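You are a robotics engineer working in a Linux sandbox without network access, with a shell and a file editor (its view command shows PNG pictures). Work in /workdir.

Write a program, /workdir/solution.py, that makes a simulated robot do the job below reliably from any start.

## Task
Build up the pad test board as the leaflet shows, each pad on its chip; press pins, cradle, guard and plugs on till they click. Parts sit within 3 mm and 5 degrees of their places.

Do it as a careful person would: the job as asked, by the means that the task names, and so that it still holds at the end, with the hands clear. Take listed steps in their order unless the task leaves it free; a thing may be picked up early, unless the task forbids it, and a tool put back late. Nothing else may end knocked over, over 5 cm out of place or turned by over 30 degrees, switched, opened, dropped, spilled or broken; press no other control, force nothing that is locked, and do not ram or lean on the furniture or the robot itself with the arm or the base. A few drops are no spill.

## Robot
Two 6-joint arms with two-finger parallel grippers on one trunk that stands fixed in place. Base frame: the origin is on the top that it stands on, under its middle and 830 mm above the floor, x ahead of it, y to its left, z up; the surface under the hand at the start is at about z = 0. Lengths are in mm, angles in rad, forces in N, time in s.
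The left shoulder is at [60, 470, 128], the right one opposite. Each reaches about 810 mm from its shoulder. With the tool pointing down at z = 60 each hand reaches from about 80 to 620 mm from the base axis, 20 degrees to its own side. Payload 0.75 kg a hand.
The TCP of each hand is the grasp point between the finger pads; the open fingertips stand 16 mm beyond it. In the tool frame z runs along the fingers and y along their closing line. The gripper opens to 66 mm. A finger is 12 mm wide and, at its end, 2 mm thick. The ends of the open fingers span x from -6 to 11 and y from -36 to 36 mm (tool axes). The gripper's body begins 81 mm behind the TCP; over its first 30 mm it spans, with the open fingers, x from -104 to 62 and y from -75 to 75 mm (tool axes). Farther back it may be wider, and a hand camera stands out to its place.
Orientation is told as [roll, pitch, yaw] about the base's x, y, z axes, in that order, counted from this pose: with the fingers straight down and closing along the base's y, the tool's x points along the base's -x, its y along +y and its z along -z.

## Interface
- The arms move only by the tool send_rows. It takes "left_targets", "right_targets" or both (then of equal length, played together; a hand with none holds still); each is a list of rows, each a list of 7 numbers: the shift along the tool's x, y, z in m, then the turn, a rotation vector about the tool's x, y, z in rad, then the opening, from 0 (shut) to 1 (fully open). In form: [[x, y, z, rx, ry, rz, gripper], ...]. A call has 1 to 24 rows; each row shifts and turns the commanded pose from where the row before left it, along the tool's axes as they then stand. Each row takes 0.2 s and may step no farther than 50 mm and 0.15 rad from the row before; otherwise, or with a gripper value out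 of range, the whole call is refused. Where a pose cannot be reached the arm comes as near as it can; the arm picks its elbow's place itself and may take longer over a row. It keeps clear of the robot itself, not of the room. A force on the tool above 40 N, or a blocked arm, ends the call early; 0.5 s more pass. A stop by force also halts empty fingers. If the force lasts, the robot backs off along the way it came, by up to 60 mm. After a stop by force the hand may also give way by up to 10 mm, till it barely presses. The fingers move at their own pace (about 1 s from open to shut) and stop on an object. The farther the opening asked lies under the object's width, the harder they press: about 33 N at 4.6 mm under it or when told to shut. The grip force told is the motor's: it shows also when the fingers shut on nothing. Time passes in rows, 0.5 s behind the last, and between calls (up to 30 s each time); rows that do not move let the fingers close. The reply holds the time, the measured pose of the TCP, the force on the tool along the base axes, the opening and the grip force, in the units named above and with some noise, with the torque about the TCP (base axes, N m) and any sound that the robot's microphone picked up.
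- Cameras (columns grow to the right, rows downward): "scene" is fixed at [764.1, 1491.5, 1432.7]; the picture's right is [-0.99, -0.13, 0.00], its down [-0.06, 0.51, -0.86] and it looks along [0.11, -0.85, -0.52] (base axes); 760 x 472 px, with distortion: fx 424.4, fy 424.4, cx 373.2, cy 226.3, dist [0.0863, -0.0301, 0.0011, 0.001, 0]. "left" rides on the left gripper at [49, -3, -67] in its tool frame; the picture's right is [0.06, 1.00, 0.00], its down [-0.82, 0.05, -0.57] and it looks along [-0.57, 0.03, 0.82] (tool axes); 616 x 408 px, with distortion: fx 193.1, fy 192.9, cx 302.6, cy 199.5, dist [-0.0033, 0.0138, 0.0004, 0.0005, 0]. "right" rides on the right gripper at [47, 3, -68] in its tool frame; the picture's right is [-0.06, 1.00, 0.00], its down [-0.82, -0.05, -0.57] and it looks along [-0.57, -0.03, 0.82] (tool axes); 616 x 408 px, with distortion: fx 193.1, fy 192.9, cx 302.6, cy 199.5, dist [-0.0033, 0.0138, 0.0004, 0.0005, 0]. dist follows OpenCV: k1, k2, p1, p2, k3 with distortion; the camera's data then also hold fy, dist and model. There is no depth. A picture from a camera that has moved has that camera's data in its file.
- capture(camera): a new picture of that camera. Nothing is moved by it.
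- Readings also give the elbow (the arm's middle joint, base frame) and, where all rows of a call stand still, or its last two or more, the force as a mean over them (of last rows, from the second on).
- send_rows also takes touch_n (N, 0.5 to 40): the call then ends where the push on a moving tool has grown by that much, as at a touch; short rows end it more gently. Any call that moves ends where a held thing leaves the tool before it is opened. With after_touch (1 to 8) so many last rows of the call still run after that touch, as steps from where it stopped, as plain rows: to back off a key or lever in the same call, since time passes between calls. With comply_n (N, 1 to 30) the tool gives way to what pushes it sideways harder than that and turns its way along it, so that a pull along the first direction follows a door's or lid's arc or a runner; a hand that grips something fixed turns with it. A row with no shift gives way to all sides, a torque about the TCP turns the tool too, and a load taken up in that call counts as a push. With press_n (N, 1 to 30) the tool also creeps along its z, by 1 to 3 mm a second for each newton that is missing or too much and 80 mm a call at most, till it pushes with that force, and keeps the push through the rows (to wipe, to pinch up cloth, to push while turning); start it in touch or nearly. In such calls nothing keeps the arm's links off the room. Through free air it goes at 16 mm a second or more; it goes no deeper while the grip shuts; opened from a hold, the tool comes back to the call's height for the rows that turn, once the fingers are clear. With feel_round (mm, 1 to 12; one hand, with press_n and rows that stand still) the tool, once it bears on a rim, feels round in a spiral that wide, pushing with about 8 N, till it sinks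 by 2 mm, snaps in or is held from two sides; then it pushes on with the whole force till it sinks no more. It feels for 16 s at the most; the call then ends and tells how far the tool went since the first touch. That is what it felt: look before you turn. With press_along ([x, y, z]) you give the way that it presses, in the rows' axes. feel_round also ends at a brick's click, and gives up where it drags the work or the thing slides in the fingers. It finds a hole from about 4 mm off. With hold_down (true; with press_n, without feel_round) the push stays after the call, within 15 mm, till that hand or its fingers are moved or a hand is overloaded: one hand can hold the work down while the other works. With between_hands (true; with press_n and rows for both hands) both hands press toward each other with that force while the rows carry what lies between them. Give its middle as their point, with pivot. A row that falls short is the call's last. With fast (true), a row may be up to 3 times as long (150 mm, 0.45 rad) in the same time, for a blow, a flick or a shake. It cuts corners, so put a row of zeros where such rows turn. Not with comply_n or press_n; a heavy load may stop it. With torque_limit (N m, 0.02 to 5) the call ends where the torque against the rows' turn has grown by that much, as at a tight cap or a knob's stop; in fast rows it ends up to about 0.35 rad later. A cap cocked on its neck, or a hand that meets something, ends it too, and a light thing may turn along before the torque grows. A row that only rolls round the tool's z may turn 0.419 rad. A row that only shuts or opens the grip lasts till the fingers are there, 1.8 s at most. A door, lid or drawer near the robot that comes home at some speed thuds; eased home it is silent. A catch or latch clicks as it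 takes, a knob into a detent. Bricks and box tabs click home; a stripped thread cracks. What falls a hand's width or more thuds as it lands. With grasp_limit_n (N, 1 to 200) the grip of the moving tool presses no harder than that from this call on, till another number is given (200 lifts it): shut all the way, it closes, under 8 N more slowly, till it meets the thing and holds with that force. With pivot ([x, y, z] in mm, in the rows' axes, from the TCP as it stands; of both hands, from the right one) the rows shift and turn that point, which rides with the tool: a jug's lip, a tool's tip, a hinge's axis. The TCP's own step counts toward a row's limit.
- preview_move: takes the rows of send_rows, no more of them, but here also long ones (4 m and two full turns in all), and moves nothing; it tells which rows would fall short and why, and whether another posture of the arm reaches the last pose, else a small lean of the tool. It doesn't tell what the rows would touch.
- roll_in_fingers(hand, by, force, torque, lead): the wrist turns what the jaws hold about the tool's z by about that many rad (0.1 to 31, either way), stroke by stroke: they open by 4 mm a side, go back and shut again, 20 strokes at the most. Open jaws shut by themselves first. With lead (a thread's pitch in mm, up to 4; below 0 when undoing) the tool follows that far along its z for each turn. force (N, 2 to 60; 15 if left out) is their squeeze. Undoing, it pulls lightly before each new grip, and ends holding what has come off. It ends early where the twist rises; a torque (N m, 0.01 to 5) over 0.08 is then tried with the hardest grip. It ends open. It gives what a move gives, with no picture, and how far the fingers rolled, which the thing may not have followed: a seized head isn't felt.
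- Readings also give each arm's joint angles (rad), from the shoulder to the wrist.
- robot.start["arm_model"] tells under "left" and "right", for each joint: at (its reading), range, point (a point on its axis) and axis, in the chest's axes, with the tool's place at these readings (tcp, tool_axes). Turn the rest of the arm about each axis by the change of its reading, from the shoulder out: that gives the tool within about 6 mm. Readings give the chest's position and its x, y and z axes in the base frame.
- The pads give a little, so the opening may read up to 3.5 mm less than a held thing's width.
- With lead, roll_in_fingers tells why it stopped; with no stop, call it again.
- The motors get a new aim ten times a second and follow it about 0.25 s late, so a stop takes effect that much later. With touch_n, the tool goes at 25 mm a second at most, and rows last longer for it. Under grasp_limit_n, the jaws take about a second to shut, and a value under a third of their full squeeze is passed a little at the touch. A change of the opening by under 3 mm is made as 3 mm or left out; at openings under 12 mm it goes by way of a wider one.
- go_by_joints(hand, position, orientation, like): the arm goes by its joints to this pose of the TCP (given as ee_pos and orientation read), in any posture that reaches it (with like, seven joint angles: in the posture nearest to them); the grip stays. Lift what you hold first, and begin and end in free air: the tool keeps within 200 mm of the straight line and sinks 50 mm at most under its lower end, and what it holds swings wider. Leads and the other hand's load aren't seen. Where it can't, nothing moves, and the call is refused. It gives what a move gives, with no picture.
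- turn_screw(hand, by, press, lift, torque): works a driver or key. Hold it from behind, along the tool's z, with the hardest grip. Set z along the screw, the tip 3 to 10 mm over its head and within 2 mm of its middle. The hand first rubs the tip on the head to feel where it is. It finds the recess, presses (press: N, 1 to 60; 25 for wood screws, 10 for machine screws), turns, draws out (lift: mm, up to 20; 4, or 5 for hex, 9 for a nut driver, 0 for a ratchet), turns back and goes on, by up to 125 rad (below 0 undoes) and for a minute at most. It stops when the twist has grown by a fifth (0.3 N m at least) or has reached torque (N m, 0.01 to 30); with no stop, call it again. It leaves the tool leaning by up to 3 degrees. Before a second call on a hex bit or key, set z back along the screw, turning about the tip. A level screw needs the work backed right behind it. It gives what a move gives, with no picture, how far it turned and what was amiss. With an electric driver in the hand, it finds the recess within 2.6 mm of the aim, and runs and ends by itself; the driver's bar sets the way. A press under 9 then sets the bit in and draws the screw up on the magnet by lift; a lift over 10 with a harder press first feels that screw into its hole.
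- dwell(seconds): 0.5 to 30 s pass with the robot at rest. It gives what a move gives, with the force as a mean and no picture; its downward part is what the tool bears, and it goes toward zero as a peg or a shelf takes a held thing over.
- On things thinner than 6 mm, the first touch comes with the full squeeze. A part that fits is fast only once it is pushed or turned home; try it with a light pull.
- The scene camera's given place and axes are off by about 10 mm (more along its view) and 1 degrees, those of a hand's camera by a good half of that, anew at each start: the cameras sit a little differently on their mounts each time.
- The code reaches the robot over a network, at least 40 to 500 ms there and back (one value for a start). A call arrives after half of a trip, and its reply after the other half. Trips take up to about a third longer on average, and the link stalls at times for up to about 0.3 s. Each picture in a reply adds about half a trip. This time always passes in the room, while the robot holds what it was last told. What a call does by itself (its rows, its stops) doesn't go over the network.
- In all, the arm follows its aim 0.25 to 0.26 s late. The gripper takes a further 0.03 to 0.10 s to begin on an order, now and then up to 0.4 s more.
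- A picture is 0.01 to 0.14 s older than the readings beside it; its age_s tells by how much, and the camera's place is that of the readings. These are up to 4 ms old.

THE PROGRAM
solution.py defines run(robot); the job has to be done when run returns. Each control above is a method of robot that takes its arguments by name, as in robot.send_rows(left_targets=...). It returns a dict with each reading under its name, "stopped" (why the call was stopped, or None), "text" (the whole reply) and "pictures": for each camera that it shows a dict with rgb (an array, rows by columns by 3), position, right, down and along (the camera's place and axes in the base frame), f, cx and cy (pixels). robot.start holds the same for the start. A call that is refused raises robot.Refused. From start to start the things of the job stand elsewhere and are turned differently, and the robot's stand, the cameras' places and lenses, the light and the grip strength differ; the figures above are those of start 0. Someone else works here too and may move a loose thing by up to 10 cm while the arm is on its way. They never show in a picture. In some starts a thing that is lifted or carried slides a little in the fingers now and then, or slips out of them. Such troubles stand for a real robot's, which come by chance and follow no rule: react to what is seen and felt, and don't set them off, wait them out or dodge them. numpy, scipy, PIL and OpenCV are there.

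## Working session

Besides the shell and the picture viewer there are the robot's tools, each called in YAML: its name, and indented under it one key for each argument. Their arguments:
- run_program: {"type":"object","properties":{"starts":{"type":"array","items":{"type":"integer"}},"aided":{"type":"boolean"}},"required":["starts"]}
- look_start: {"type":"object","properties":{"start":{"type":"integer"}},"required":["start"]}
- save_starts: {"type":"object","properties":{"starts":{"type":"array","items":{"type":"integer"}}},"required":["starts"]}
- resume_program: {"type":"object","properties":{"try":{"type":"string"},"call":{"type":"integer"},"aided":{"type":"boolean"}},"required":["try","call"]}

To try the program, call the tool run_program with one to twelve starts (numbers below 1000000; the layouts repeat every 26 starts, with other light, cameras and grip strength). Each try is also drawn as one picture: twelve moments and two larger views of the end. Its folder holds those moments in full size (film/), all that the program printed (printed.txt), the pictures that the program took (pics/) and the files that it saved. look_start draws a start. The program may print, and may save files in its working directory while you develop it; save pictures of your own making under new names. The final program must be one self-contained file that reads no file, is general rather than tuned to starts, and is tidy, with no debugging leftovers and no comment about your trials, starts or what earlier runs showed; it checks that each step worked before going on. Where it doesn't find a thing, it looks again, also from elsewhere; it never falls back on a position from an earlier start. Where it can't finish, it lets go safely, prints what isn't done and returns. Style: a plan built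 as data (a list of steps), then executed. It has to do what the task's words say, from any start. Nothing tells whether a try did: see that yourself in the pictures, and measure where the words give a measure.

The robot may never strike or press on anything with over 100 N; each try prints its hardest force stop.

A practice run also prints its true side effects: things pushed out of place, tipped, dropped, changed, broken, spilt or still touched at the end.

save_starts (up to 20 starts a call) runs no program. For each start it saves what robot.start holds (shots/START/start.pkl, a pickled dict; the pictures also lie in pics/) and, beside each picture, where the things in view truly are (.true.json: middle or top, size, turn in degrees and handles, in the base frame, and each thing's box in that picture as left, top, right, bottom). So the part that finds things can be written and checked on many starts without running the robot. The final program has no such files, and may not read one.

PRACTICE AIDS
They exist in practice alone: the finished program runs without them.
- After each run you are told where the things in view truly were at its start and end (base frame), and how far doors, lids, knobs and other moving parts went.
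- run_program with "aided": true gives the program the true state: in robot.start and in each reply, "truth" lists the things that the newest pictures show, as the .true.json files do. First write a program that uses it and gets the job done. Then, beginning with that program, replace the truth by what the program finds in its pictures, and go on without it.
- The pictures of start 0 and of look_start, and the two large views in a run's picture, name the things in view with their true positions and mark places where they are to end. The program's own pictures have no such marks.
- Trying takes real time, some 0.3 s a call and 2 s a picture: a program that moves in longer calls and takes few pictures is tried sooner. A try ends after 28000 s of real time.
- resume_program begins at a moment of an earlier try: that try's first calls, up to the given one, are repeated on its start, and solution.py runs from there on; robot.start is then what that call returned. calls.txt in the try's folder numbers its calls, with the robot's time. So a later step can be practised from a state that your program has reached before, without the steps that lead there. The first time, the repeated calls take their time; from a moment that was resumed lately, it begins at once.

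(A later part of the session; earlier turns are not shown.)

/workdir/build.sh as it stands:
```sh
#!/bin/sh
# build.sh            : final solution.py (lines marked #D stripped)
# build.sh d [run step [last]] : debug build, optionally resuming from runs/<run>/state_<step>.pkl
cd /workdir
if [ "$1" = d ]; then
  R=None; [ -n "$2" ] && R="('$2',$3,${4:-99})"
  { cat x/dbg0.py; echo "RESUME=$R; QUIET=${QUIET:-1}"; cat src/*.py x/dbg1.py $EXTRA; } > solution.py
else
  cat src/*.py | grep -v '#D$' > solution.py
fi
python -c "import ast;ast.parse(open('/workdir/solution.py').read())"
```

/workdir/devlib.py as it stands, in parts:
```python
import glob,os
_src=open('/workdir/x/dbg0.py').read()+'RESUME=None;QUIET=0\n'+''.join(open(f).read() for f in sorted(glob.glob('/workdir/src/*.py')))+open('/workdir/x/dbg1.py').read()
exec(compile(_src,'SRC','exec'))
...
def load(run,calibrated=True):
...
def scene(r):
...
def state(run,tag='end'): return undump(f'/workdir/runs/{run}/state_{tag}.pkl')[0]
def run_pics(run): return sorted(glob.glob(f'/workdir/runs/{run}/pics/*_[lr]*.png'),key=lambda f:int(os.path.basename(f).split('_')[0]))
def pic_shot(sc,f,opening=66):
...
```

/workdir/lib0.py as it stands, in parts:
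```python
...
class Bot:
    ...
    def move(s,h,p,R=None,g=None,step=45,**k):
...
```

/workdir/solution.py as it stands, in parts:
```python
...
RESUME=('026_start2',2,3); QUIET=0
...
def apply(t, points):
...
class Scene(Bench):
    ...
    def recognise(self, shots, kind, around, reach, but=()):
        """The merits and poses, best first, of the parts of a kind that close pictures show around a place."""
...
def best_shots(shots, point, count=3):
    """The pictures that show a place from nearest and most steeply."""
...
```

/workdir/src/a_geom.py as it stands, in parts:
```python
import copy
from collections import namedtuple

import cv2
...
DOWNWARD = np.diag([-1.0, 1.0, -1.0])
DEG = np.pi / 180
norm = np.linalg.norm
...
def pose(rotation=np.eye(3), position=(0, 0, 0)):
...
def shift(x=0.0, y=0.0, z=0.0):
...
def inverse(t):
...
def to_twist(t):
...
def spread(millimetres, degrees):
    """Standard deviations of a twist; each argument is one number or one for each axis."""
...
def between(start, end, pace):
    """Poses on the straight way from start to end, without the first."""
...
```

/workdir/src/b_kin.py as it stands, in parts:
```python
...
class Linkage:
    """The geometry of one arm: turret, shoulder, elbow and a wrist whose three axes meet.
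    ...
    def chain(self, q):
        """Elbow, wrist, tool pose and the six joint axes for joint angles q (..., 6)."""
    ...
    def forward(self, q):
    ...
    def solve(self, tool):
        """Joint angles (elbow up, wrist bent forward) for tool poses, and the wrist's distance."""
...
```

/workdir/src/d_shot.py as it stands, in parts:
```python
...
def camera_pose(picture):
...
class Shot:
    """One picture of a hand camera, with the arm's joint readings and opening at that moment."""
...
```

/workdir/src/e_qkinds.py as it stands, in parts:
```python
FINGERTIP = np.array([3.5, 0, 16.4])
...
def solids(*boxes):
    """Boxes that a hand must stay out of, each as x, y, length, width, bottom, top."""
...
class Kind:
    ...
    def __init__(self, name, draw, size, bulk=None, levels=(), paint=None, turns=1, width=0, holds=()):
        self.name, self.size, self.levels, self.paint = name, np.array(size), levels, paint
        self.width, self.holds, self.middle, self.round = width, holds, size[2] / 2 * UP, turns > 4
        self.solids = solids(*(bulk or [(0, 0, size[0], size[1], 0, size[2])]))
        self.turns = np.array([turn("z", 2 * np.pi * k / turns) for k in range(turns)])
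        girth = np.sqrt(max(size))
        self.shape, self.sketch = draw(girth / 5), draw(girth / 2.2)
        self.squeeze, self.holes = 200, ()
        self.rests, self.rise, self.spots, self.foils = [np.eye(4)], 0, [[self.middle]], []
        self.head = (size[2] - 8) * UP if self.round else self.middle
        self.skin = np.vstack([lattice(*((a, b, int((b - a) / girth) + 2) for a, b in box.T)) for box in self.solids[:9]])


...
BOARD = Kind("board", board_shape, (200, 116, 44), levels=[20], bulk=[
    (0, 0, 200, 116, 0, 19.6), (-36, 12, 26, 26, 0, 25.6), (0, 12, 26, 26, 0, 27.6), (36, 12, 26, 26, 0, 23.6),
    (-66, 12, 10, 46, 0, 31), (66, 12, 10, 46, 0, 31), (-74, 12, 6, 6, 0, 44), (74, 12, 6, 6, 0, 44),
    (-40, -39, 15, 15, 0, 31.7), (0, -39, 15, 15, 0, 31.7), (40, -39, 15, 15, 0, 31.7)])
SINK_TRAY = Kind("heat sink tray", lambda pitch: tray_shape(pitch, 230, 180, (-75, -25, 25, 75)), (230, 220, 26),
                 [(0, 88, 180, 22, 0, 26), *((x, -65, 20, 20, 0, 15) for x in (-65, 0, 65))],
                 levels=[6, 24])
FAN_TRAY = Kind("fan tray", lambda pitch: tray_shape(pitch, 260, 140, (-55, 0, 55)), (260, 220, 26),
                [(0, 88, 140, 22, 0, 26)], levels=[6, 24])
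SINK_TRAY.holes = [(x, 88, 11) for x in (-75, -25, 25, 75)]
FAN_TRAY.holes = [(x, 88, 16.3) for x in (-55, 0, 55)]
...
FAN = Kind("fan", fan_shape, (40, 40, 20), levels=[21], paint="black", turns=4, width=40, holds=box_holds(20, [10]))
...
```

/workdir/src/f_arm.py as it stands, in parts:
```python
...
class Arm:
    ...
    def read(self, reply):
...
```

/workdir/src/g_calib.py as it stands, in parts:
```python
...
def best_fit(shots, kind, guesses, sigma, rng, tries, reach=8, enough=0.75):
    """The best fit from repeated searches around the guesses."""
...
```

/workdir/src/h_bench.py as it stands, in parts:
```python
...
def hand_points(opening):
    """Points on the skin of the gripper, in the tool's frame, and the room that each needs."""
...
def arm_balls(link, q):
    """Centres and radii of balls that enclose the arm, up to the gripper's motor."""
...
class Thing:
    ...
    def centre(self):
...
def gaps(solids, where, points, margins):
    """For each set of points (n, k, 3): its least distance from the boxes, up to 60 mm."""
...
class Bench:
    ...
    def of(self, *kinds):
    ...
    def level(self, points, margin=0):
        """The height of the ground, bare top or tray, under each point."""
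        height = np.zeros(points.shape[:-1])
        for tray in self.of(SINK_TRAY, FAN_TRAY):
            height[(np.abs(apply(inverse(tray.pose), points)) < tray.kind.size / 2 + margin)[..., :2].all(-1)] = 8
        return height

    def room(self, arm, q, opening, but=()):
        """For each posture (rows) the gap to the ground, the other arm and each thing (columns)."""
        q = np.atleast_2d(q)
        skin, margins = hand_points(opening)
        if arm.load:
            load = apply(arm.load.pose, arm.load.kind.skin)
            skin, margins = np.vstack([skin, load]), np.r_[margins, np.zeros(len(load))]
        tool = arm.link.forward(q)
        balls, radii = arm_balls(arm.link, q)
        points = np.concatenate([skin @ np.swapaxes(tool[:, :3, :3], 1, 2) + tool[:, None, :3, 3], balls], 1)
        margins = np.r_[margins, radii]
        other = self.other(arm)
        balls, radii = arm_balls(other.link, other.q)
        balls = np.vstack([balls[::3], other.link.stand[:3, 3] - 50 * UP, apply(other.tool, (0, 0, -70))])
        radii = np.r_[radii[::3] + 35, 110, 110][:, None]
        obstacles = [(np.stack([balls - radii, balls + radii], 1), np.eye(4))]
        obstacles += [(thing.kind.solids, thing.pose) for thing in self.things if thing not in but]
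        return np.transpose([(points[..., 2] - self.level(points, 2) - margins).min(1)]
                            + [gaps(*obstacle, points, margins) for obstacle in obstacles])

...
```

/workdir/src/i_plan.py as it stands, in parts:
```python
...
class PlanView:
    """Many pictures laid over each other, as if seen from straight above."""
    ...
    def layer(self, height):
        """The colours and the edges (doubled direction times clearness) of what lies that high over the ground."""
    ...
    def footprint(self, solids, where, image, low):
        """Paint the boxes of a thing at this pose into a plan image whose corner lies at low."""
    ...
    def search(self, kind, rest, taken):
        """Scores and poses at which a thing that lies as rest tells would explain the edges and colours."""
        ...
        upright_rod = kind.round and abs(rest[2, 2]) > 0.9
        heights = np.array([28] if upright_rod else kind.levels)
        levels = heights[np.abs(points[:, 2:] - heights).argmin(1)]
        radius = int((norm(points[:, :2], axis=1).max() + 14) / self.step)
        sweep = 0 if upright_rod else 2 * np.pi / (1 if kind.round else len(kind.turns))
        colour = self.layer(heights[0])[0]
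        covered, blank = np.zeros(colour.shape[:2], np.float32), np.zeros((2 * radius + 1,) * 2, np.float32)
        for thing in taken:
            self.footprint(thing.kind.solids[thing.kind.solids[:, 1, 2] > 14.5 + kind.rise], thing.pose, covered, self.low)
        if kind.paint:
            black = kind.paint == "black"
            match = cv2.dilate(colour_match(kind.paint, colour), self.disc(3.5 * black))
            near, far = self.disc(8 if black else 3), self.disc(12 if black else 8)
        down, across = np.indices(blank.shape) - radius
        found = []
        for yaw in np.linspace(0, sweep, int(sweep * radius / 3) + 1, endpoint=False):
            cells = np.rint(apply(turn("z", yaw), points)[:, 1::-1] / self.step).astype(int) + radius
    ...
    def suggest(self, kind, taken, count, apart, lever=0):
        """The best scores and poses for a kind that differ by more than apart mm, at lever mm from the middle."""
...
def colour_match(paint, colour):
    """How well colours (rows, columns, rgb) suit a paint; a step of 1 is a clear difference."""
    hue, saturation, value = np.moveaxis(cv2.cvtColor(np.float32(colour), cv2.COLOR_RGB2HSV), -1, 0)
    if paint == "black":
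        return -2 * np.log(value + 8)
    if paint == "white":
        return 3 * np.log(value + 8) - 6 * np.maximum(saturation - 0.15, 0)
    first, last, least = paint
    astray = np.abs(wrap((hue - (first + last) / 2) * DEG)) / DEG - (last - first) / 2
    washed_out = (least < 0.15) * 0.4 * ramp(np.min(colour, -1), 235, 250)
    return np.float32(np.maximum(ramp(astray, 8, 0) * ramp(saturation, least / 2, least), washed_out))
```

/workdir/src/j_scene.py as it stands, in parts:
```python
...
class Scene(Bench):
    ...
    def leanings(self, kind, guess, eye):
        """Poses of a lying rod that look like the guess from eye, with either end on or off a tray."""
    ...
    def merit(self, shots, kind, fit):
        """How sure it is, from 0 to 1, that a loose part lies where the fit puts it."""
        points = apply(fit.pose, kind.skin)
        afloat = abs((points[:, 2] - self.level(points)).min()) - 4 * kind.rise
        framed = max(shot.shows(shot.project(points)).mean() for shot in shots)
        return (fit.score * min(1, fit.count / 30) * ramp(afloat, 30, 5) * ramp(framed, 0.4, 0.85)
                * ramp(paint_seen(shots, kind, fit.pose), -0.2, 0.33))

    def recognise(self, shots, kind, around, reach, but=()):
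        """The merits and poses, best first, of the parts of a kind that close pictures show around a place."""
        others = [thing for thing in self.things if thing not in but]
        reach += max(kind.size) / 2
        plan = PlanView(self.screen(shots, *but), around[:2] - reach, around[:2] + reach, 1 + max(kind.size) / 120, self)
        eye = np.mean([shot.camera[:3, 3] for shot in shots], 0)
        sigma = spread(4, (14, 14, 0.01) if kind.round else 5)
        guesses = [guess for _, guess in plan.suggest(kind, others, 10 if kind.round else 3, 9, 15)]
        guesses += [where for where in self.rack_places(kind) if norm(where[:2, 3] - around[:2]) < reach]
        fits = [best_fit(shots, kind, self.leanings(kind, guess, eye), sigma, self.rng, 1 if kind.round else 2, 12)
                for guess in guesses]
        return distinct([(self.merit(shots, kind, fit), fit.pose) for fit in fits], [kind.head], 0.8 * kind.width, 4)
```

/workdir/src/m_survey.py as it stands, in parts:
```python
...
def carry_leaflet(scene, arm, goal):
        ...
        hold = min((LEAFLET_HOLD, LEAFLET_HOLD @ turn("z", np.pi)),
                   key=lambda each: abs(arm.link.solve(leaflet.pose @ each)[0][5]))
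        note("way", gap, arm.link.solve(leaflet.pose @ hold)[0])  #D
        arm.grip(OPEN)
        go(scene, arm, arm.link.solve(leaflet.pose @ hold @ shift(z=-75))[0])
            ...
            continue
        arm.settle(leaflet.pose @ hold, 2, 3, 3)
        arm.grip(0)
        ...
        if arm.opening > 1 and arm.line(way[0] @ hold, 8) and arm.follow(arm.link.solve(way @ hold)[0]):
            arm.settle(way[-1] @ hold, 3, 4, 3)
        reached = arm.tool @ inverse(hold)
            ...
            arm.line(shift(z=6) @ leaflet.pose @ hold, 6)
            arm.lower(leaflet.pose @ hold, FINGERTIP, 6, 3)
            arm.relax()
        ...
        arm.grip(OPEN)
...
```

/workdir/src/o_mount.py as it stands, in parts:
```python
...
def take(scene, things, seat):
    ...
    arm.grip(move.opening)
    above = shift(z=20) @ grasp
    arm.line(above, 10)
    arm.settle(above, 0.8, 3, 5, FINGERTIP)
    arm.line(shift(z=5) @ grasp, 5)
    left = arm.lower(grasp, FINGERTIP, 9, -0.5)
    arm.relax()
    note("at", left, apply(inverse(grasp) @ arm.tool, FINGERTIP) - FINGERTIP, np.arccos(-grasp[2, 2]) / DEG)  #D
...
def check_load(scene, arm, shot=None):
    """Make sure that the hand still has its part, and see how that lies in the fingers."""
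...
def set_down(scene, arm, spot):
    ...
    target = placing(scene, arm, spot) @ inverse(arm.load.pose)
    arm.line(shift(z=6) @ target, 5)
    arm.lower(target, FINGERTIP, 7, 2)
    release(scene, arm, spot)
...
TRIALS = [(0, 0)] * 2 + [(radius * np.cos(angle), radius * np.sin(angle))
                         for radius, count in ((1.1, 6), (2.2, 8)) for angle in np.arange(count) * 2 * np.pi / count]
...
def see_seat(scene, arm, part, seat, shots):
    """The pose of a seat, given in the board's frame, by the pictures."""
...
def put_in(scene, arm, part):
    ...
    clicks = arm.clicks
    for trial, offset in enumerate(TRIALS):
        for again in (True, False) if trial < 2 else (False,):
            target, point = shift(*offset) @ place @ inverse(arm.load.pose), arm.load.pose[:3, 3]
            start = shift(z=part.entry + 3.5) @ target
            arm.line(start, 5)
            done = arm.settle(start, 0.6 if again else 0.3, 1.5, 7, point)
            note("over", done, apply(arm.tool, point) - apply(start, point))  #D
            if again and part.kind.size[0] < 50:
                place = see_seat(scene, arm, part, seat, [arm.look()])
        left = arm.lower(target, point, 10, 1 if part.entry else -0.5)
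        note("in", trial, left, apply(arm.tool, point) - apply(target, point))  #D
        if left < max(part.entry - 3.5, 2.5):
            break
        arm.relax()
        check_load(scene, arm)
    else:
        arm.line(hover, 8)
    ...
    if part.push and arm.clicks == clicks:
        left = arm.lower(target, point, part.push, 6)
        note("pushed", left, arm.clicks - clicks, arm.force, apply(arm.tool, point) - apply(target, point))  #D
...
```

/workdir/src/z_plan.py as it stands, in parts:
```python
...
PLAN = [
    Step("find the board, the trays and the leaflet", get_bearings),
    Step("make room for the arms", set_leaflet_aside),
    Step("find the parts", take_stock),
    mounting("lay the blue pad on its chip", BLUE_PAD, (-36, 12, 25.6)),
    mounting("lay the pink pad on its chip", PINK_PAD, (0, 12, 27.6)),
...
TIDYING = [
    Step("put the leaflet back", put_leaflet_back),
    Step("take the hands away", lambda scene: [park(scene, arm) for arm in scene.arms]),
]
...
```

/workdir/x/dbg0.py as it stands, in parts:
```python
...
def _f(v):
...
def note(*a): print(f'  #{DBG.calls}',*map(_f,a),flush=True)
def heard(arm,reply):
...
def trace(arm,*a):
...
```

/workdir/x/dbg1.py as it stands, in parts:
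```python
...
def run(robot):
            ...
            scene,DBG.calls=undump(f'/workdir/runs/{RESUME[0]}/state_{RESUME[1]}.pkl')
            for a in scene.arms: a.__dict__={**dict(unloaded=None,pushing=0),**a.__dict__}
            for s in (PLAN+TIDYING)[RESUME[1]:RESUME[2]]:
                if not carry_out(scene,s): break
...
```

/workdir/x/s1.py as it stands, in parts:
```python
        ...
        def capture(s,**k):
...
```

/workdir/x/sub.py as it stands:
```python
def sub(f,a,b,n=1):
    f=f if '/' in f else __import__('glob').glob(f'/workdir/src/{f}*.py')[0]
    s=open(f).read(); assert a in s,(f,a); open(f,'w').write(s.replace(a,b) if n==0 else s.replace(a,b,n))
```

```bash
cd /workdir; cat > t.py <<'E'
from devlib import *
run='026_start10'
sc=state(run,3); P=run_pics(run); print(len(P),[os.path.basename(p) for p in P[-60::6]])
shots=[pic_shot(sc,f) for f in P if 197<int(os.path.basename(f).split('_')[0])<=301]
print(len(shots))
ft=sc.of(FAN_TRAY)[0]
plan=PlanView(shots,ft.centre[:2]-270,ft.centre[:2]+270,2,sc)
for s,w in plan.suggest(FAN,sc.things,12,20): print(s,w[:3,3])
c,e=plan.layer(21)
cv2.imwrite('v/a.png',np.hstack([cv2.resize(c,None,fx=2,fy=2)[...,::-1],cv2.resize(np.dstack([norm(e,axis=2)*255]*3),None,fx=2,fy=2)]))
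print(plan.low)
E
python t.py; tail -5 runs/026_start10/calls.txt; ls runs/026_start10/pics | head -5
```

```text
255 ['1478_right.png', '1498_right.png', '1521_left.png', '1540_left.png', '1559_left.png', '1578_left.png', '1597_left.png', '1616_right.png', '1635_right.png', '1659_left.png']
24
0.7406814 [429.05 261.85   8.  ]
0.57709366 [675.05 359.85   6.  ]
0.1711482 [477.05 105.85   0.  ]
0.14812459 [657.05 381.85   6.  ]
0.14735879 [329.05 501.85   0.  ]
0.13353327 [389.05 357.85   0.  ]
0.12805276 [499.05  91.85   0.  ]
0.12692685 [623.05 193.85   0.  ]
0.121477395 [573.05 149.85   2.  ]
0.11174045 [449.05 277.85   8.  ]
0.10541548 [611.05 435.85   6.  ]
0.10280498 [649.05 359.85   8.  ]
[279.05  21.85]
1621 2598.0 s send_rows
1622 2599.2 s dwell
1623 2599.5 s capture
1624 2605.3 s send_rows
1625 2609.6 s send_rows
000_left.json
000_left.png
000_right.json
000_right.png
000_scene.json[ WARN:0@1.299] global loadsave.cpp:1063 imwrite_ Unsupported depth image for selected encoder is fallbacked to CV_8U.
```

```bash
cd /workdir; cat >> t.py <<'E'
for s,w in plan.suggest(FAN,sc.things,2,20):
    p=apply(w,FAN.middle); B=best_shots(shots,p)
    print([(m,x[:3,3]) for m,x in sc.recognise(B,FAN,p,6)])
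    pl=PlanView(B,p[:2]-26,p[:2]+26,1.33,sc); c=pl.layer(21)[0]; print(c.shape,c.min(),c.max()); print(pl.suggest(FAN,sc.things,3,9,15))
E
python t.py 2>&1 | tail -8; grep -n "FAN\b" runs/026_start10/solution.py | head
```

```text
0.10280498 [649.05 359.85   8.  ]
[279.05  21.85]
[]
(40, 40, 3) 6.99403 228.38322
[]
[]
(40, 40, 3) 7.8315077 247.8484
[]
658:FAN = Kind("fan", fan_shape, (40, 40, 20), levels=[21], paint="black", turns=4, width=40, holds=box_holds(20, [10]))
659:FAN.spots, FAN.foils = ([lattice((-far, far, 2), (-far, far, 2), (20, 20, 1))] for far in (16, 3))
1696:STOCK = {SINK: 1, CRADLE: 1, GUARD: 1, FAN: 2, BLUE_PAD: 1, YELLOW_PAD: 1, PINK_PAD: 1,
2064:    mounting("lay the first fan in", FAN, (-22, 12, 64.6), 8, 0, CRADLE),
2065:    mounting("lay the second fan in", FAN, (22, 12, 64.6), 8, 0, CRADLE),
```

```bash
cd /workdir; python - <<'E'
exec(open('x/sub.py').read())
sub('i_plan','return -2 * np.log(value + 8)','return 2 * np.log(120 / (value + 8))')
sub('j_scene','reach += max(kind.size) / 2\n','reach += max(kind.size) / 2 + 8\n')
E
python t.py 2>&1 | tail -6
cat > t2.py <<'E'
from devlib import *
import re,collections
sc=state('026_start2',2); a=sc.arms[0]
D=pickle.load(open('runs/029_start2/body.pkl','rb'))
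print(D[0][1][:600]); 
for q,t in D:
    if "body" in t: print(t[:700]); break
E
python t2.py
```

```text
       [  0.  ,   1.  ,   0.  , 360.45],
       [  0.  ,   0.  ,   1.  ,   2.  ],
       [  0.  ,   0.  ,   0.  ,   1.  ]])), (np.float32(0.31998056), array([[  0.6 ,  -0.8 ,   0.  , 676.98],
       [  0.8 ,   0.6 ,   0.  , 361.78],
       [  0.  ,   0.  ,   1.  ,   2.  ],
       [  0.  ,   0.  ,   0.  ,   1.  ]]))]
every row is in reach
left hand would fall short: row 1 (row 1: the arm would meet the robot's body; short by 126.0 mm and 0.244 rad; another posture of the arm reaches the last pose)
```

```bash
cd /workdir; cat > t2.py <<'E'
from devlib import *
import re,collections
sc=state('026_start2',2); a=sc.arms[0]
D=pickle.load(open('runs/029_start2/body.pkl','rb'))
print(a.told.stand[:3,3])
rows=[]
for i,(q,t) in enumerate(D):
    T=a.told.forward(q); el,wr,_,_=a.told.chain(q); skin,_=hand_points(66); P=apply(T,skin)
    c=a.told.stand[:2,3]
    B,r=arm_balls(a.told,q); B,r=B[-8:],r[-8:]
    m=re.search(r'short by ([\d.]+) mm',t)
    rows.append((i%2,'body' in t,'joint' in t,float(m.group(1)) if m else 0,norm(T[:2,3]-c),T[2,3],norm(wr[:2]-c),wr[2],norm(P[:,:2]-c,axis=1).min(),P[norm(P[:,:2]-c,axis=1).argmin(),2],norm(P[:,:2],axis=1).min(),(norm(B[:,:2],axis=1)-r).min(),norm(T[:2,3]),*q))
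R=np.array(rows,float)
print('post body joint short | tcp_r tcp_z wr_r wr_z skin_r skin_z | post_skin post_ball post_tcp | q')
for r in R[R[:,1]==1][np.argsort(R[R[:,1]==1][:,3])][:52]: print(_f(r))
ok=R[(R[:,1]==0)&(R[:,2]==0)&(R[:,3]==0)]
print('ok own'); 
for r in ok[np.argsort(ok[:,8])][:12]: print(_f(r))
print('ok post')
for r in ok[np.argsort(ok[:,10])][:8]: print(_f(r))
E
python t2.py; grep -n -i "out of reach" runs/026_start2/printed.txt | head -3 | cut -c1-250
```

```text
[ 60.  470.  128.1]
post body joint short | tcp_r tcp_z wr_r wr_z skin_r skin_z | post_skin post_ball post_tcp | q
6:  #159 TEXT left left hand out of reach, approached as far as the arm can: row 12 (row 12: the arm would meet the robot's body; short by 
8:  #257 TEXT right right hand out of reach, approached as far as the arm can: row 14 (row 14: the arm would meet the robot's body; short by
10:  #304 TEXT left left hand out of reach, approached as far as the arm can: row 9 (row 9: the arm would meet the robot's body; short by 12Traceback (most recent call last):
  File "/workdir/t2.py", line 15, in <module>
    for r in R[R[:,1]==1][np.argsort(R[R[:,1]==1][:,3])][:52]: print(_f(r))
                                                                     ^^
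NameError: name '_f' is not defined. Did you mean: '_'?
```

```bash
cd /workdir; sed -i 's/^from devlib import \*/from devlib import *\nfrom devlib import _f/' t2.py; python t2.py
```

```text
[ 60.  470.  128.1]
post body joint short | tcp_r tcp_z wr_r wr_z skin_r skin_z | post_skin post_ball post_tcp | q
[0 1 0 6 153 44 232 217 108 93 443 463 542 0.13 -0.12 2.49 -0.26 1.24 -0.98]
[0 1 0 6 152 30 294 149 116 30 352 360 469 0.68 0.26 2.32 -0.28 1.47 2.65]
[0 1 0 7 157 51 189 233 86 139 463 487 494 -0.28 -0.31 2.61 0.38 1.13 0.81]
[0 1 0 9 175 24 158 221 91 128 472 468 528 -0.21 -0.39 2.72 0.24 0.76 1.29]
[1 1 0 18 476 34 415 190 364 108 45 102 78 1.29 0.43 1.81 0.89 0.84 -1.61]
[0 1 0 19 232 29 185 190 106 83 232 272 250 0.98 -0.16 2.68 0.96 0.8 1.49]
[0 1 0 24 121 43 173 231 76 121 319 356 390 0.69 -0.37 2.66 0.19 1.15 -0.44]
[0 1 0 24 152 52 134 245 65 203 420 430 527 0.26 -0.58 2.74 -0.31 0.96 2.69]
[0 1 0 27 119 79 169 271 58 205 400 449 476 0.08 -0.5 2.59 0.1 1.31 -2.65]
[0 1 0 37 80 72 204 224 48 70 447 492 483 -0.22 -0.23 2.58 0.13 1.49 0.37]
[0 1 0 38 73 128 121 306 10 223 362 325 461 1.23 -0.78 2.61 -0.28 1.69 2.21]
[0 1 0 38 129 61 256 183 93 51 442 516 471 -0.23 0.06 2.44 0.32 1.51 -2.91]
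[0 1 0 38 145 68 242 234 107 64 286 325 366 0.78 -0.14 2.44 0.21 1.4 0.54]
[0 1 0 44 80 136 178 255 28 161 366 421 403 0.12 -0.42 2.6 0.38 1.82 0.71]
[0 1 0 47 120 61 265 197 93 63 281 296 386 0.92 0.04 2.4 0.07 1.53 0.32]
[0 1 0 47 117 58 189 193 60 152 343 355 521 0.72 -0.16 2.67 -0.49 1.37 -0.69]
[0 1 0 50 100 58 183 173 42 73 307 289 492 1.13 -0.09 2.7 -0.46 1.42 -0.56]
[0 1 0 54 84 67 179 238 58 153 457 487 497 -0.39 -0.37 2.63 0.14 1.41 0.03]
[0 1 0 58 75 67 202 192 39 55 359 341 487 0.78 -0.12 2.62 -0.26 1.51 0.12]
[0 1 0 59 89 55 165 221 38 98 318 348 483 0.8 -0.36 2.7 -0.29 1.34 -0.65]
[0 1 0 59 113 57 248 204 91 57 261 202 369 1.4 -0.03 2.45 -0.03 1.46 2.62]
[0 1 0 59 156 33 169 231 80 118 322 324 396 0.94 -0.38 2.67 -0.14 0.93 2.15]
[0 1 0 65 137 28 172 224 72 121 310 362 425 0.7 -0.35 2.68 -0.06 0.99 -1.88]
[0 1 0 66 81 68 154 248 35 111 283 290 419 1.33 -0.5 2.68 -0.15 1.38 -1.35]
[0 1 0 67 102 48 163 235 49 150 332 314 422 1.04 -0.42 2.68 -0.16 1.22 2.09]
[0 1 0 74 123 34 194 156 64 123 421 496 440 -0.42 0.02 2.68 0.55 1.28 0.54]
[0 1 0 74 70 60 201 198 31 63 304 327 409 0.85 -0.15 2.62 0.17 1.46 0.51]
[0 1 0 76 130 21 200 152 70 91 270 260 456 1.26 0.05 2.66 -0.55 1.21 -0.18]
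[0 1 0 77 131 39 185 180 67 119 336 395 370 0.28 -0.12 2.69 0.55 1.24 -2.4]
[0 1 0 78 90 43 155 222 42 140 288 276 407 1.54 -0.41 2.73 -0.24 1.23 2.08]
[0 1 0 78 152 67 273 223 132 57 154 172 323 1.93 -0.02 2.34 -0.1 1.48 -0]
[0 1 0 79 164 60 303 191 137 48 139 129 325 1.78 0.15 2.27 0.22 1.56 -0.08]
[0 1 0 80 123 30 241 186 88 29 256 271 365 1.06 0.01 2.49 0.14 1.3 -2.44]
[0 1 0 83 84 30 216 176 50 33 329 354 455 0.71 -0.01 2.59 -0.11 1.32 -0.48]
[0 1 0 86 143 23 166 221 72 113 292 321 372 0.96 -0.36 2.7 0.07 0.92 1.18]
[0 1 0 87 80 28 234 151 55 30 386 419 474 0.4 0.13 2.54 -0.08 1.38 -0.26]
[0 1 0 90 148 30 290 170 127 29 234 180 342 1.35 0.18 2.33 -0.03 1.43 2.74]
[0 1 0 98 149 26 241 197 107 78 231 255 335 1.13 -0.03 2.49 0.2 1.21 0.99]
[1 1 0 102 191 47 195 170 98 82 220 265 291 1.09 -0.04 2.67 0.87 1.2 0.64]
[0 1 0 103 132 26 204 147 74 40 275 319 342 0.77 0.08 2.65 0.57 1.25 -2.55]
[0 1 0 109 98 48 192 173 46 86 308 352 377 0.62 -0.07 2.67 0.41 1.37 -2.68]
[0 1 0 113 133 43 225 210 90 93 221 206 346 1.59 -0.12 2.52 0.23 1.28 0.89]
[0 1 0 120 84 57 168 232 53 143 232 265 393 1.53 -0.39 2.67 0.17 1.34 -0.36]
[0 1 0 126 156 38 194 223 106 88 191 236 344 1.81 -0.26 2.61 0.34 1.08 0.22]
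[0 1 0 126 159 24 258 174 120 55 185 190 318 1.43 0.09 2.44 0.36 1.27 0.23]
[0 1 0 126 94 36 159 223 48 80 271 275 380 1.48 -0.39 2.72 0.11 1.17 -1.73]
[0 1 0 134 162 22 162 217 100 91 231 272 311 1.98 -0.36 2.72 -0.31 0.83 -0.24]
[0 1 0 142 133 23 182 155 57 94 270 305 343 0.93 -0.01 2.72 0.63 1.17 0.23]
[0 1 0 148 205 31 168 224 104 123 212 261 296 1.92 -0.36 2.69 0.3 0.66 0.92]
[0 1 0 159 81 44 183 215 38 187 291 245 394 1.71 -0.27 2.65 0.07 1.3 -2.92]
ok own
[0 0 0 0 100 229 75 427 6.53 328 384 438 487 0.04 -0.97 2.27 0.03 1.72 -1.24]
[0 0 0 0 70 224 26 407 8.02 285 348 404 408 -0.39 -1.17 2.38 0.41 2.11 -2.01]
[0 0 0 0 109 117 69 312 8.53 208 304 346 365 1.85 -1.05 2.68 -0.07 1.32 1.2]
[0 0 0 0 97 192 107 391 19 276 298 326 377 1.38 -0.88 2.36 0.11 1.71 -1.31]
[0 0 0 0 161 248 39 401 30 320 318 367 340 0.7 -1.13 2.39 0.42 1.33 2.05]
[0 0 0 0 125 202 25 374 33 274 315 383 378 0.85 -1.22 2.5 0.16 1.36 -0.75]
[0 0 0 0 132 228 25 392 33 274 393 407 469 -0.35 -1.2 2.43 0.42 1.47 -0.04]
[0 0 0 0 161 263 56 419 38 311 368 406 401 0.03 -1.05 2.32 0.56 1.49 1.71]
[0 0 0 0 82 221 185 363 38 255 355 354 496 0.73 -0.57 2.3 -0.35 2.11 -0.48]
[0 0 0 0 107 246 77 436 38 349 307 346 381 1.57 -0.96 2.23 0.31 1.79 -0.87]
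[0 0 0 0 103 162 190 274 46 178 279 245 413 1.9 -0.42 2.52 -0.49 1.89 -0.81]
[0 0 0 0 161 209 126 358 49 287 282 311 449 1.39 -0.8 2.44 -0.71 1.67 -0.87]
ok post
[1 0 0 0 414 170 507 321 381 192 42 93 91 1.34 0.56 1.12 0.48 2.01 0.44]
[1 0 0 0 493 301 437 490 406 372 44 81 111 1.4 0.33 0.92 0.17 1.61 -0.24]
[1 0 0 0 471 66 412 250 362 141 45 78 89 1.4 0.32 1.76 0.38 0.81 1.53]
[1 0 0 0 522 318 432 495 423 374 45 65 146 1.47 0.31 0.91 -0.13 1.45 -0.2]
[1 0 0 0 471 219 429 351 367 299 49 45 231 1.52 0.26 1.49 -0.87 1.36 -1.23]
[1 0 0 0 403 55 511 220 364 198 49 91 128 1.39 0.66 1.28 0.13 1.79 2.9]
[1 0 0 0 417 296 454 410 345 350 49 132 84 1.19 0.33 1.18 0.94 1.94 -2.02]
[1 0 0 0 324 260 356 457 270 352 51 110 175 1.94 -0.01 1.48 -0.02 1.82 0.65]
```

```bash
cd /workdir; cat >> t2.py <<'E'
print('-----')
for bulk in ([(0,0,300,300,0,60),(0,0,200,200,0,240)],[(0,0,280,280,0,55),(0,0,170,170,0,230)],[(0,0,200,300,0,55),(0,0,260,200,0,55),(0,0,170,170,0,230)]):
    S=solids(*bulk); G=[]
    for q,t in D:
        P=apply(a.told.forward(q),hand_points(66)[0]); G.append(gaps(S,shift(60,470),P[None],hand_points(66)[1])[0])
    G=np.array(G); print(np.sort(G[R[:,1]==1])[-12:], (G[(R[:,1]==0)&(R[:,2]==0)]<0).sum())
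m=[]
for r in ALL:
    d=pickle.load(open(f'runs/{r}/data.pkl','rb'))
    T=[t for t in d['truth'] if 'size' in t and t['name'] in('heat sink','fan cradle','fan guard','cooling fan','push pin','gap pad','sensor plug')]
    x=min((min(norm(np.array(t['centre'][:2])-(60,s*470)) for s in(1,-1)),t['name']) for t in T); m.append((int(x[0]),x[1]))
print(sorted(m)[:8])
E
python t2.py | sed -n '/-----/,$p'; sed -n 150,165p runs/026_start2/calls.txt; sed -n 4,12p runs/026_start2/printed.txt | cut -c1-260
```

```text
-----
[-26.46 -26.28 -26.25 -24.34 -23.67 -23.53 -21.62 -21.38 -16.83 -15.13  -9.65  60.  ] 99
[-19.22 -16.71 -16.62 -16.46 -16.38 -14.81 -13.53 -11.83 -11.25  -6.81  -4.65  60.  ] 67
[-19.24 -19.22 -16.71 -16.62 -15.81 -13.86 -13.1  -12.66 -11.83 -11.25  -4.65  60.  ] 63
[(160, 'push pin'), (188, 'push pin'), (190, 'gap pad'), (192, 'gap pad'), (220, 'fan guard'), (230, 'push pin'), (232, 'push pin'), (244, 'push pin')]
150 303.2 s send_rows
151 304.4 s dwell
152 304.7 s capture
153 307.8 s send_rows
154 309.0 s dwell
155 309.2 s capture
156 313.6 s send_rows
157 314.8 s dwell
158 315.0 s capture
159 318.3 s send_rows
160 321.4 s send_rows
161 322.7 s dwell
162 322.9 s capture
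163 326.0 s send_rows
164 327.2 s dwell
165 327.4 s capture
  #133 ok 0s
== [2] find the parts call 133 t=250
  #159 TEXT left left hand out of reach, approached as far as the arm can: row 12 (row 12: the arm would meet the robot's body; short by 
find the parts: the left arm was stopped: None
  #257 TEXT right right hand out of reach, approached as far as the arm can: row 14 (row 14: the arm would meet the robot's body; short by
find the parts: the right arm was stopped: None
  #304 TEXT left left hand out of reach, approached as far as the arm can: row 9 (row 9: the arm would meet the robot's body; short by 12
find the parts: the left arm was stopped: None
  #305 TEXT left left hand out of reach, approached as far as the arm can: row 2 (row 2: the arm would meet the robot's body; short by 6.
```

```bash
cd /workdir; cp -r src old/src_0330; cat > src/f_arm.py <<'E'


# ---------------------------------------------------------------- arm control

OPEN = 66.0
STIFFNESS = np.array([200, 300, 400, 50, 150, 12]) * 1000
# How far a small step of each joint may miss (rad) when it goes on the way it went, and when it turns back.
SCATTER_ON = np.array([0.3, 0.7, 0.5, 1.2, 0.9, 1.5]) / 1000
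SCATTER_BACK = np.array([0.6, 4.0, 1.5, 2.0, 1.5, 2.5]) / 1000


def play(q):
    """How far each joint's aim has to lead it before its friction lets it move."""
    lean = max(np.sin(q[1]), -0.4)
    return np.array([2.5, 16.5 + 12 * lean, 5 - 2 * lean, 2, 2.8, 3]) / 1000


def sag(q):
    """Where each joint's aim lies from the joint when it just bears the arm's weight."""
    return np.array([0, -15 - 23 * max(np.sin(q[1]), -0.4), -9, 0, 0, 0]) / 1000


class Arm:
    """One arm: what it reads, and how that differs from the truth and from the motors' aim.

    slack is the part of the aim's lead that friction takes, strain the part that pushes on something."""

    def __init__(self, robot, name):
        self.robot, self.name = robot, name
        self.told = Linkage(robot.start["arm_model"][name], robot.start["chest position"])
        self.link, self.width, self.load, self.clicks = copy.copy(self.told), OPEN, None, 0
        self.mount = inverse(self.read(robot.start)) @ camera_pose(robot.start["pictures"][name])
        self.lens = self.mount
        self.slack, self.strain, self.pushing = np.zeros(6), np.zeros(6), 0

    def read(self, reply):
        orientation = Rotation.from_euler("xyz", reply[self.name + "_orientation"]).as_matrix()
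        tool = pose(orientation @ DOWNWARD, reply[self.name + "_ee_pos"])
        self.q = self.told.solve(tool)[0]
        self.opening = reply[self.name + "_opening"]
        self.force = np.array(reply[self.name + "_ft_force"])
        self.reply = reply
        self.clicks += "snap" in reply["text"] or "click" in reply["text"]
        heard(self, reply)  #D
        return tool

    @property
    def tool(self):
        return self.link.forward(self.q)

    @property
    def aim(self):
        return self.q + sag(self.q) + self.slack + self.strain

    def send(self, aims, rest=0, **options):
        """Take the motors' aim through these joint angles, then rest; False if it was cut short."""
        steps = []
        for before, after in zip([self.aim, *aims], aims):
            for count in itertools.count(1):
                poses = self.told.forward(np.linspace(before, after, count + 1))
                moves = np.array([to_twist(inverse(a) @ b) for a, b in zip(poses, poses[1:])])
                if norm(moves[:, :3], axis=1).max() < 48 and norm(moves[:, 3:], axis=1).max() < 0.145:
                    break
            steps.extend(moves)
        rows = [[*(step[:3] / 1000).tolist(), *step[3:].tolist(), float(self.width / OPEN)]
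                for step in steps + [np.zeros(6)] * rest]
        for first in range(0, len(rows), 24):
            self.read(self.robot.send_rows(**{self.name + "_targets": rows[first:first + 24]}, **options))
            if self.reply["stopped"] or "out of reach" in self.reply["text"]:
                self.slack, self.strain, self.pushing = np.zeros(6), np.zeros(6), 0
                return False
        return True

    def follow(self, path, rest=1, lean=None):
        """Go through joint angles, leading each joint by its play. With lean, the tool may be held up by
        something: the aims lie that much farther, and what the joints fall short counts as strain."""
        path, strain = np.vstack([self.q, path]), self.strain + (0 if lean is None else lean)
        slack, aims = self.slack, []
        for before, after in zip(path, path[1:]):
            slack = np.where(np.abs(after - before) > 3e-4, np.sign(after - before) * play(after), 0.7 * slack)
            aims.append(after + sag(after) + slack + strain)
        if not self.send(aims, rest):
            return False
        short = path[-1] - self.q
        if lean is None:
            short = np.where(np.abs(path[-1] - path[0]) > 0.05, -0.3 * slack, short)
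            self.slack = np.clip(slack + short, -play(self.q), play(self.q))
        else:
            self.slack, self.strain = slack, strain + short
        return True

    def line(self, target, pace=25.0):
        """Move the tool straight to a pose, by pace mm a row."""
        return self.follow(self.link.solve(between(self.tool, target, pace))[0])

    def step_toward(self, target, point, span):
        """The small step of the joints that is likeliest to bring a point of the tool to its place at the
        target pose, and what lies span mm beside it as well. Joints that would only add scatter stay."""
        here, tolerance = apply(self.tool, point), spread((0.15, 0.15, 0.3), (0.6, 0.6, 0.15 / span / DEG))
        matrix = np.hstack(self.link.levers(self.q, here)).T / tolerance[:, None]
        error = np.r_[apply(target, point) - here, to_twist(target @ inverse(self.tool))[3:]] / tolerance
        used = np.array(list(itertools.product((0, 1), repeat=6)))
        steps = np.linalg.pinv(matrix * used[:, None]) @ error
        scatter = used * np.where(steps * self.slack > 0, SCATTER_ON, SCATTER_BACK) * norm(matrix, axis=0)
        return steps[(np.square(steps @ matrix.T - error) + np.square(scatter)).sum(1).argmin()]

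    def settle(self, target, point, span=8, across=0.3, tries=9):
        """Glide down to a pose in ever shorter steps, till a point of the tool is within across mm of its place."""
        for _ in range(tries):
            error = apply(target, point) - apply(self.tool, point)
            yaw = to_twist(target @ inverse(self.tool))[5]
            trace(self, "settle", error, to_twist(target @ inverse(self.tool))[3:] / DEG)  #D
            if abs(error[2]) < 1 and np.hypot(norm(error[:2]), span * yaw) < across:
                return True
            step = self.step_toward(shift(z=max(-error[2] / 2 - 1, 0)) @ target, point, span)
            trace(self, "   step", 1000 * step, 1000 * self.slack)  #D
            if not step.any() or not self.follow([self.q + step]):
                break
        return False

    def lower(self, target, point, force, until, span=8, guided=-np.inf):
        """Go straight down till a point of the tool is until mm above its place at the target, till something
        clicks, or till the tool leans with that force on what holds it up; gives the height that is left.

        Below the height guided, what the tool holds is left to find its own way sideways."""
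        clicks, short, step = self.clicks, 0, np.zeros(6)
        for _ in range(45):
            astray = apply(self.tool, point) - apply(target, point)
            if astray[2] < until + 0.3 or self.clicks > clicks or self.pushing > force:
                break
            stride = np.clip(astray[2] - until, 1, 1.8)
            levers = self.link.levers(self.q, apply(self.tool, point))[0][:, 2]
            rate = 1 / (levers @ (levers / STIFFNESS))
            lean = -short * (rate * levers / STIFFNESS + step / max(-levers @ step, 0.5))
            goal = self.tool if astray[2] < guided or self.pushing > 5 else shift(z=astray[2]) @ target
            step = self.step_toward(shift(z=-stride) @ goal, point, span)
            if not self.follow([self.q + step], lean=lean):
                break
            short = (apply(self.tool, point) - apply(target, point) - astray)[2] - levers @ step
            self.pushing = max(self.pushing + rate * short, 0)
            trace(self, "lower", apply(self.tool, point) - apply(target, point), self.pushing, to_twist(self.tool @ inverse(target))[3:] / DEG, self.force, 1000 * step, 1000 * self.strain)  #D
        return (apply(self.tool, point) - apply(target, point))[2]

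    def relax(self):
        """Take back the push that lower has built up."""
        if self.pushing > 3:
            self.send(np.linspace(self.aim, self.q + sag(self.q), 4)[1:], 1)
            self.slack = np.zeros(6)
        self.strain, self.pushing = np.zeros(6), 0

    def grip(self, width, **options):
        self.width = np.clip(width, 0, OPEN)
        return self.send([], 1, **options)

    def look(self):
        self.read(self.robot.dwell(seconds=0.5))
        picture = self.robot.capture(camera=self.name)["pictures"][self.name]
        return Shot(picture, self, self.told.solve(camera_pose(picture) @ inverse(self.mount))[0])
E
python - <<'E'
exec(open('x/sub.py').read())
sub('a_geom','import copy\n','import copy\nimport itertools\n')
sub('m_survey','arm.settle(leaflet.pose @ hold, 2, 3, 3)','arm.settle(leaflet.pose @ hold, FINGERTIP, across=2, tries=3)')
sub('m_survey','arm.settle(way[-1] @ hold, 3, 4, 3)','arm.settle(way[-1] @ hold, FINGERTIP, across=3, tries=3)')
sub('m_survey','arm.lower(leaflet.pose @ hold, FINGERTIP, 6, 3)','arm.lower(leaflet.pose @ hold, FINGERTIP, 6, -3)')
sub('h_bench','''        return np.transpose([(points[..., 2] - self.level(points, 2) - margins).min(1)]
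                            + [gaps(*obstacle, points, margins) for obstacle in obstacles])''',
'''        room = np.transpose([(points[..., 2] - self.level(points, 2) - margins).min(1)]
                            + [gaps(*obstacle, points, margins) for obstacle in obstacles])
        hand = points[:, :len(skin)] - arm.link.stand[:3, 3] * (1, 1, 0)
        turret = np.maximum(norm(hand[..., :2], axis=2) - np.where(hand[..., 2] < 110, 122, 98), hand[..., 2] - 245)
        room[:, 1] = np.minimum(room[:, 1], turret.min(1))
        return room''')
sub('h_bench','the gap to the ground, the other arm and each thing','the gap to the ground, the robot itself and each thing')
sub('h_bench','''        """The height of the ground, bare top or tray, under each point."""
        height = np.zeros(points.shape[:-1])
        for tray in self.of(SINK_TRAY, FAN_TRAY):
            height[(np.abs(apply(inverse(tray.pose), points)) < tray.kind.size / 2 + margin)[..., :2].all(-1)] = 8
''','''        """The height of the ground (bare top, tray or board) under each point."""
        height = np.zeros(points.shape[:-1])
        for thing in self.of(SINK_TRAY, FAN_TRAY, BOARD):
            over = np.abs(apply(inverse(thing.pose), points)) < thing.kind.size / 2 + margin
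            height[over[..., :2].all(-1)] = thing.kind.ground
''')
sub('e_qkinds','self.squeeze, self.holes = 200, ()','self.squeeze, self.holes, self.ground = 200, (), 8')
sub('e_qkinds','SINK_TRAY.holes =','BOARD.ground = 19.6\nSINK_TRAY.holes =')
sub('i_plan','''            self.footprint(thing.kind.solids[thing.kind.solids[:, 1, 2] > 14.5 + kind.rise], thing.pose, covered, self.low)''',
'''            tall = thing.kind.solids[:, 1, 2] > thing.kind.ground + 6.5 + kind.rise
            self.footprint(thing.kind.solids[tall], thing.pose, covered, self.low)''')
sub('j_scene','''        afloat = abs((points[:, 2] - self.level(points)).min()) - 4 * kind.rise
''','''        afloat = abs((points[:, 2] - self.level(points)).min()) - 4 * kind.rise
        afloat *= not any(gaps(thing.kind.solids, thing.pose, points[None], 0 * points[:, 0])[0] < 3 for thing in self.mounted)
''')
sub('j_scene','''        fits = [best_fit(shots, kind, self.leanings(kind, guess, eye), sigma, self.rng, 1 if kind.round else 2, 12)
''','''        guesses += [thing.pose for thing in but]
        fits = [best_fit(shots, kind, self.leanings(kind, guess, eye), sigma, self.rng, 1 if kind.round else 2, 12)
''')
sub('o_mount','''    above = shift(z=20) @ grasp
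    arm.line(above, 10)
    arm.settle(above, 0.8, 3, 5, FINGERTIP)
    arm.line(shift(z=5) @ grasp, 5)
    left = arm.lower(grasp, FINGERTIP, 9, -0.5)
''','''    arm.line(shift(z=kind.size[2] / 2 + 18) @ grasp, 10)
    arm.settle(shift(z=3) @ grasp, FINGERTIP, across=0.7, tries=6)
    left = arm.lower(grasp, FINGERTIP, 9, 0.3)
''')
sub('o_mount','''    arm.line(shift(z=6) @ target, 5)
    arm.lower(target, FINGERTIP, 7, 2)''','''    arm.settle(shift(z=4) @ target, FINGERTIP, across=2, tries=3)
    arm.lower(target, FINGERTIP, 7, -2)''')
sub('o_mount','''    for trial, offset in enumerate(TRIALS):
        for again in (True, False) if trial < 2 else (False,):
            target, point = shift(*offset) @ place @ inverse(arm.load.pose), arm.load.pose[:3, 3]
            start = shift(z=part.entry + 3.5) @ target
            arm.line(start, 5)
            done = arm.settle(start, 0.6 if again else 0.3, 1.5, 7, point)
            note("over", done, apply(arm.tool, point) - apply(start, point))  #D
            if again and part.kind.size[0] < 50:
                place = see_seat(scene, arm, part, seat, [arm.look()])
        left = arm.lower(target, point, 10, 1 if part.entry else -0.5)
        note("in", trial, left, apply(arm.tool, point) - apply(target, point))  #D
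        if left < max(part.entry - 3.5, 2.5):
            break
        arm.relax()
        check_load(scene, arm)
''','''    span = part.kind.size[0] / 2
    for trial, offset in enumerate(TRIALS):
        for above, across in ((6, 1), (2, 0.3)):
            target, point = shift(*offset) @ place @ inverse(arm.load.pose), arm.load.pose[:3, 3]
            start = shift(z=part.entry + above) @ target
            done = arm.settle(start, point, span, across)
            note("over", done, apply(arm.tool, point) - apply(start, point))  #D
            if above > 2 and trial < 2 and part.kind.size[0] < 50:
                place = see_seat(scene, arm, part, seat, [arm.look()])
        left = arm.lower(target, point, 10, -1, span, part.entry - 1)
        note("in", trial, left, apply(arm.tool, point) - apply(target, point))  #D
        if not part.entry or left < part.entry - 3.5:
            break
        arm.relax()
        check_load(scene, arm)
        arm.line(shift(z=part.entry + 10) @ target, 5)
''')
sub('o_mount','left = arm.lower(target, point, part.push, 6)','left = arm.lower(target, point, part.push, -6, span, np.inf)')
E
sed -i 's/dict(unloaded=None,pushing=0)/dict(strain=np.zeros(6),pushing=0)/; s/for a in scene.arms: a.__dict__=\(.*\)$/for a in scene.arms: a.__dict__=\1; a.__dict__.pop("aim",0)/' x/dbg1.py
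python - <<'E'
s=open('/workdir/x/dbg1.py').read()
s=s.replace("            for s in (PLAN+TIDYING)[RESUME[1]","            scene.assembly.__dict__={**BOARD.__dict__,**scene.assembly.__dict__}\n            for s in (PLAN+TIDYING)[RESUME[1]")
open('/workdir/x/dbg1.py','w').write(s)
E
./build.sh d 026_start10 3 9
```

```text
(no output)
```

resume_program:
  try: "runs/026_start10"
  call: 325
  aided: true

```text
start 10: the program ran to its end; ended at 1054 s after 289 calls; force stops 2, the hardest at 40 N; side effects: tb pad blue is still touched; picture: runs/030_start10/film.png
truly, at the start (base frame, mm): pad test board middle [400.0, 74.0, 22.0], turned 143.0 degrees; gap pad middle [243.0, -132.0, 19.0], turned 46.0 degrees; gap pad middle [288.0, -85.0, 18.0], turned 46.0 degrees; gap pad middle [198.0, -179.0, 20.0], turned 46.0 degrees; heat sink middle [187.0, -79.0, 23.0], turned 46.0 degrees; cooling fan middle [678.0, 358.0, 17.0], turned 171.0 degrees; cooling fan middle [436.0, 260.0, 18.0], turned 134.0 degrees; push pin middle [149.0, -214.0, 8.0], turned -168.0 degrees; push pin middle [8.0, -118.0, 6.0], turned 159.0 degrees; fan cradle middle [529.0, 151.0, 20.0], turned -86.0 degrees; fan guard middle [664.0, 232.0, 15.0], turned 132.0 degrees; sensor plug middle [470.0, 221.0, 14.0], turned -126.0 degrees; sensor plug middle [587.0, 444.0, 14.0], turned -84.0 degrees; sensor plug middle [627.0, 388.0, 14.0], turned 177.0 degrees; heat sink board middle [196.0, -87.0, 13.0], turned 46.0 degrees; test board leaflet middle [158.0, 253.0, 133.0], turned 39.0 degrees
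truly, at the end (base frame, mm): pad test board middle [392.0, 64.0, 22.0], turned 140.0 degrees; gap pad middle [418.0, 38.0, 72.0], turned -38.0 degrees; gap pad middle [288.0, -85.0, 18.0], turned 46.0 degrees; gap pad middle [198.0, -179.0, 20.0], turned 46.0 degrees; heat sink middle [187.0, -79.0, 23.0], turned 46.0 degrees; cooling fan middle [678.0, 358.0, 17.0], turned 171.0 degrees; cooling fan middle [436.0, 260.0, 18.0], turned 134.0 degrees; push pin middle [149.0, -214.0, 8.0], turned -168.0 degrees; push pin middle [8.0, -118.0, 6.0], turned 159.0 degrees; fan cradle middle [529.0, 151.0, 20.0], turned -86.0 degrees; fan guard middle [664.0, 232.0, 15.0], turned 132.0 degrees; sensor plug middle [470.0, 221.0, 14.0], turned -126.0 degrees; sensor plug middle [587.0, 444.0, 14.0], turned -84.0 degrees; sensor plug middle [627.0, 388.0, 14.0], turned 177.0 degrees; heat sink board middle [196.0, -87.0, 13.0], turned 46.0 degrees; fan board middle [556.0, 291.0, 13.0], turned 42.0 degrees
truly, parts that move: seventh island drawer slides from 0 (shut) to 360 (open) mm: 0 at the start, 0 to 0 on the way, 0 at the end; sixth island drawer slides from 0 (shut) to 360 (open) mm: 0 at the start, 0 to 0 on the way, 0 at the end
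row 4 (right hand): the force on the tool passed its limit at 40 N (the readings are from after the stop); the commanded pose is  [6.7 9 2.7]
  #613 held 0.54 82 [-1.3 0.09 1.79 0.5 -13 -0.34]
  #613 board 0.47 950 [0.48 0.56 -0.06 0.25 -0.04 -2.02]
lay the blue pad on its chip: the blue pad is held awkwardly
lay the blue pad on its chip: there is no free spot for the blue pad
  #614 FAILED 178s
.................................................................................................................................................................................................................................................................................................................................................................................................................................................................................................................................................................................................................................................................................................................................................................................................................................................................................................................................................................................................................................................................................................................................................................................................................................................................................................................................................................................................................................................................................................................................................................................................................................................................................................................................................................................................................................................................................................................................................................................................................................................................................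...................................................................................................
```

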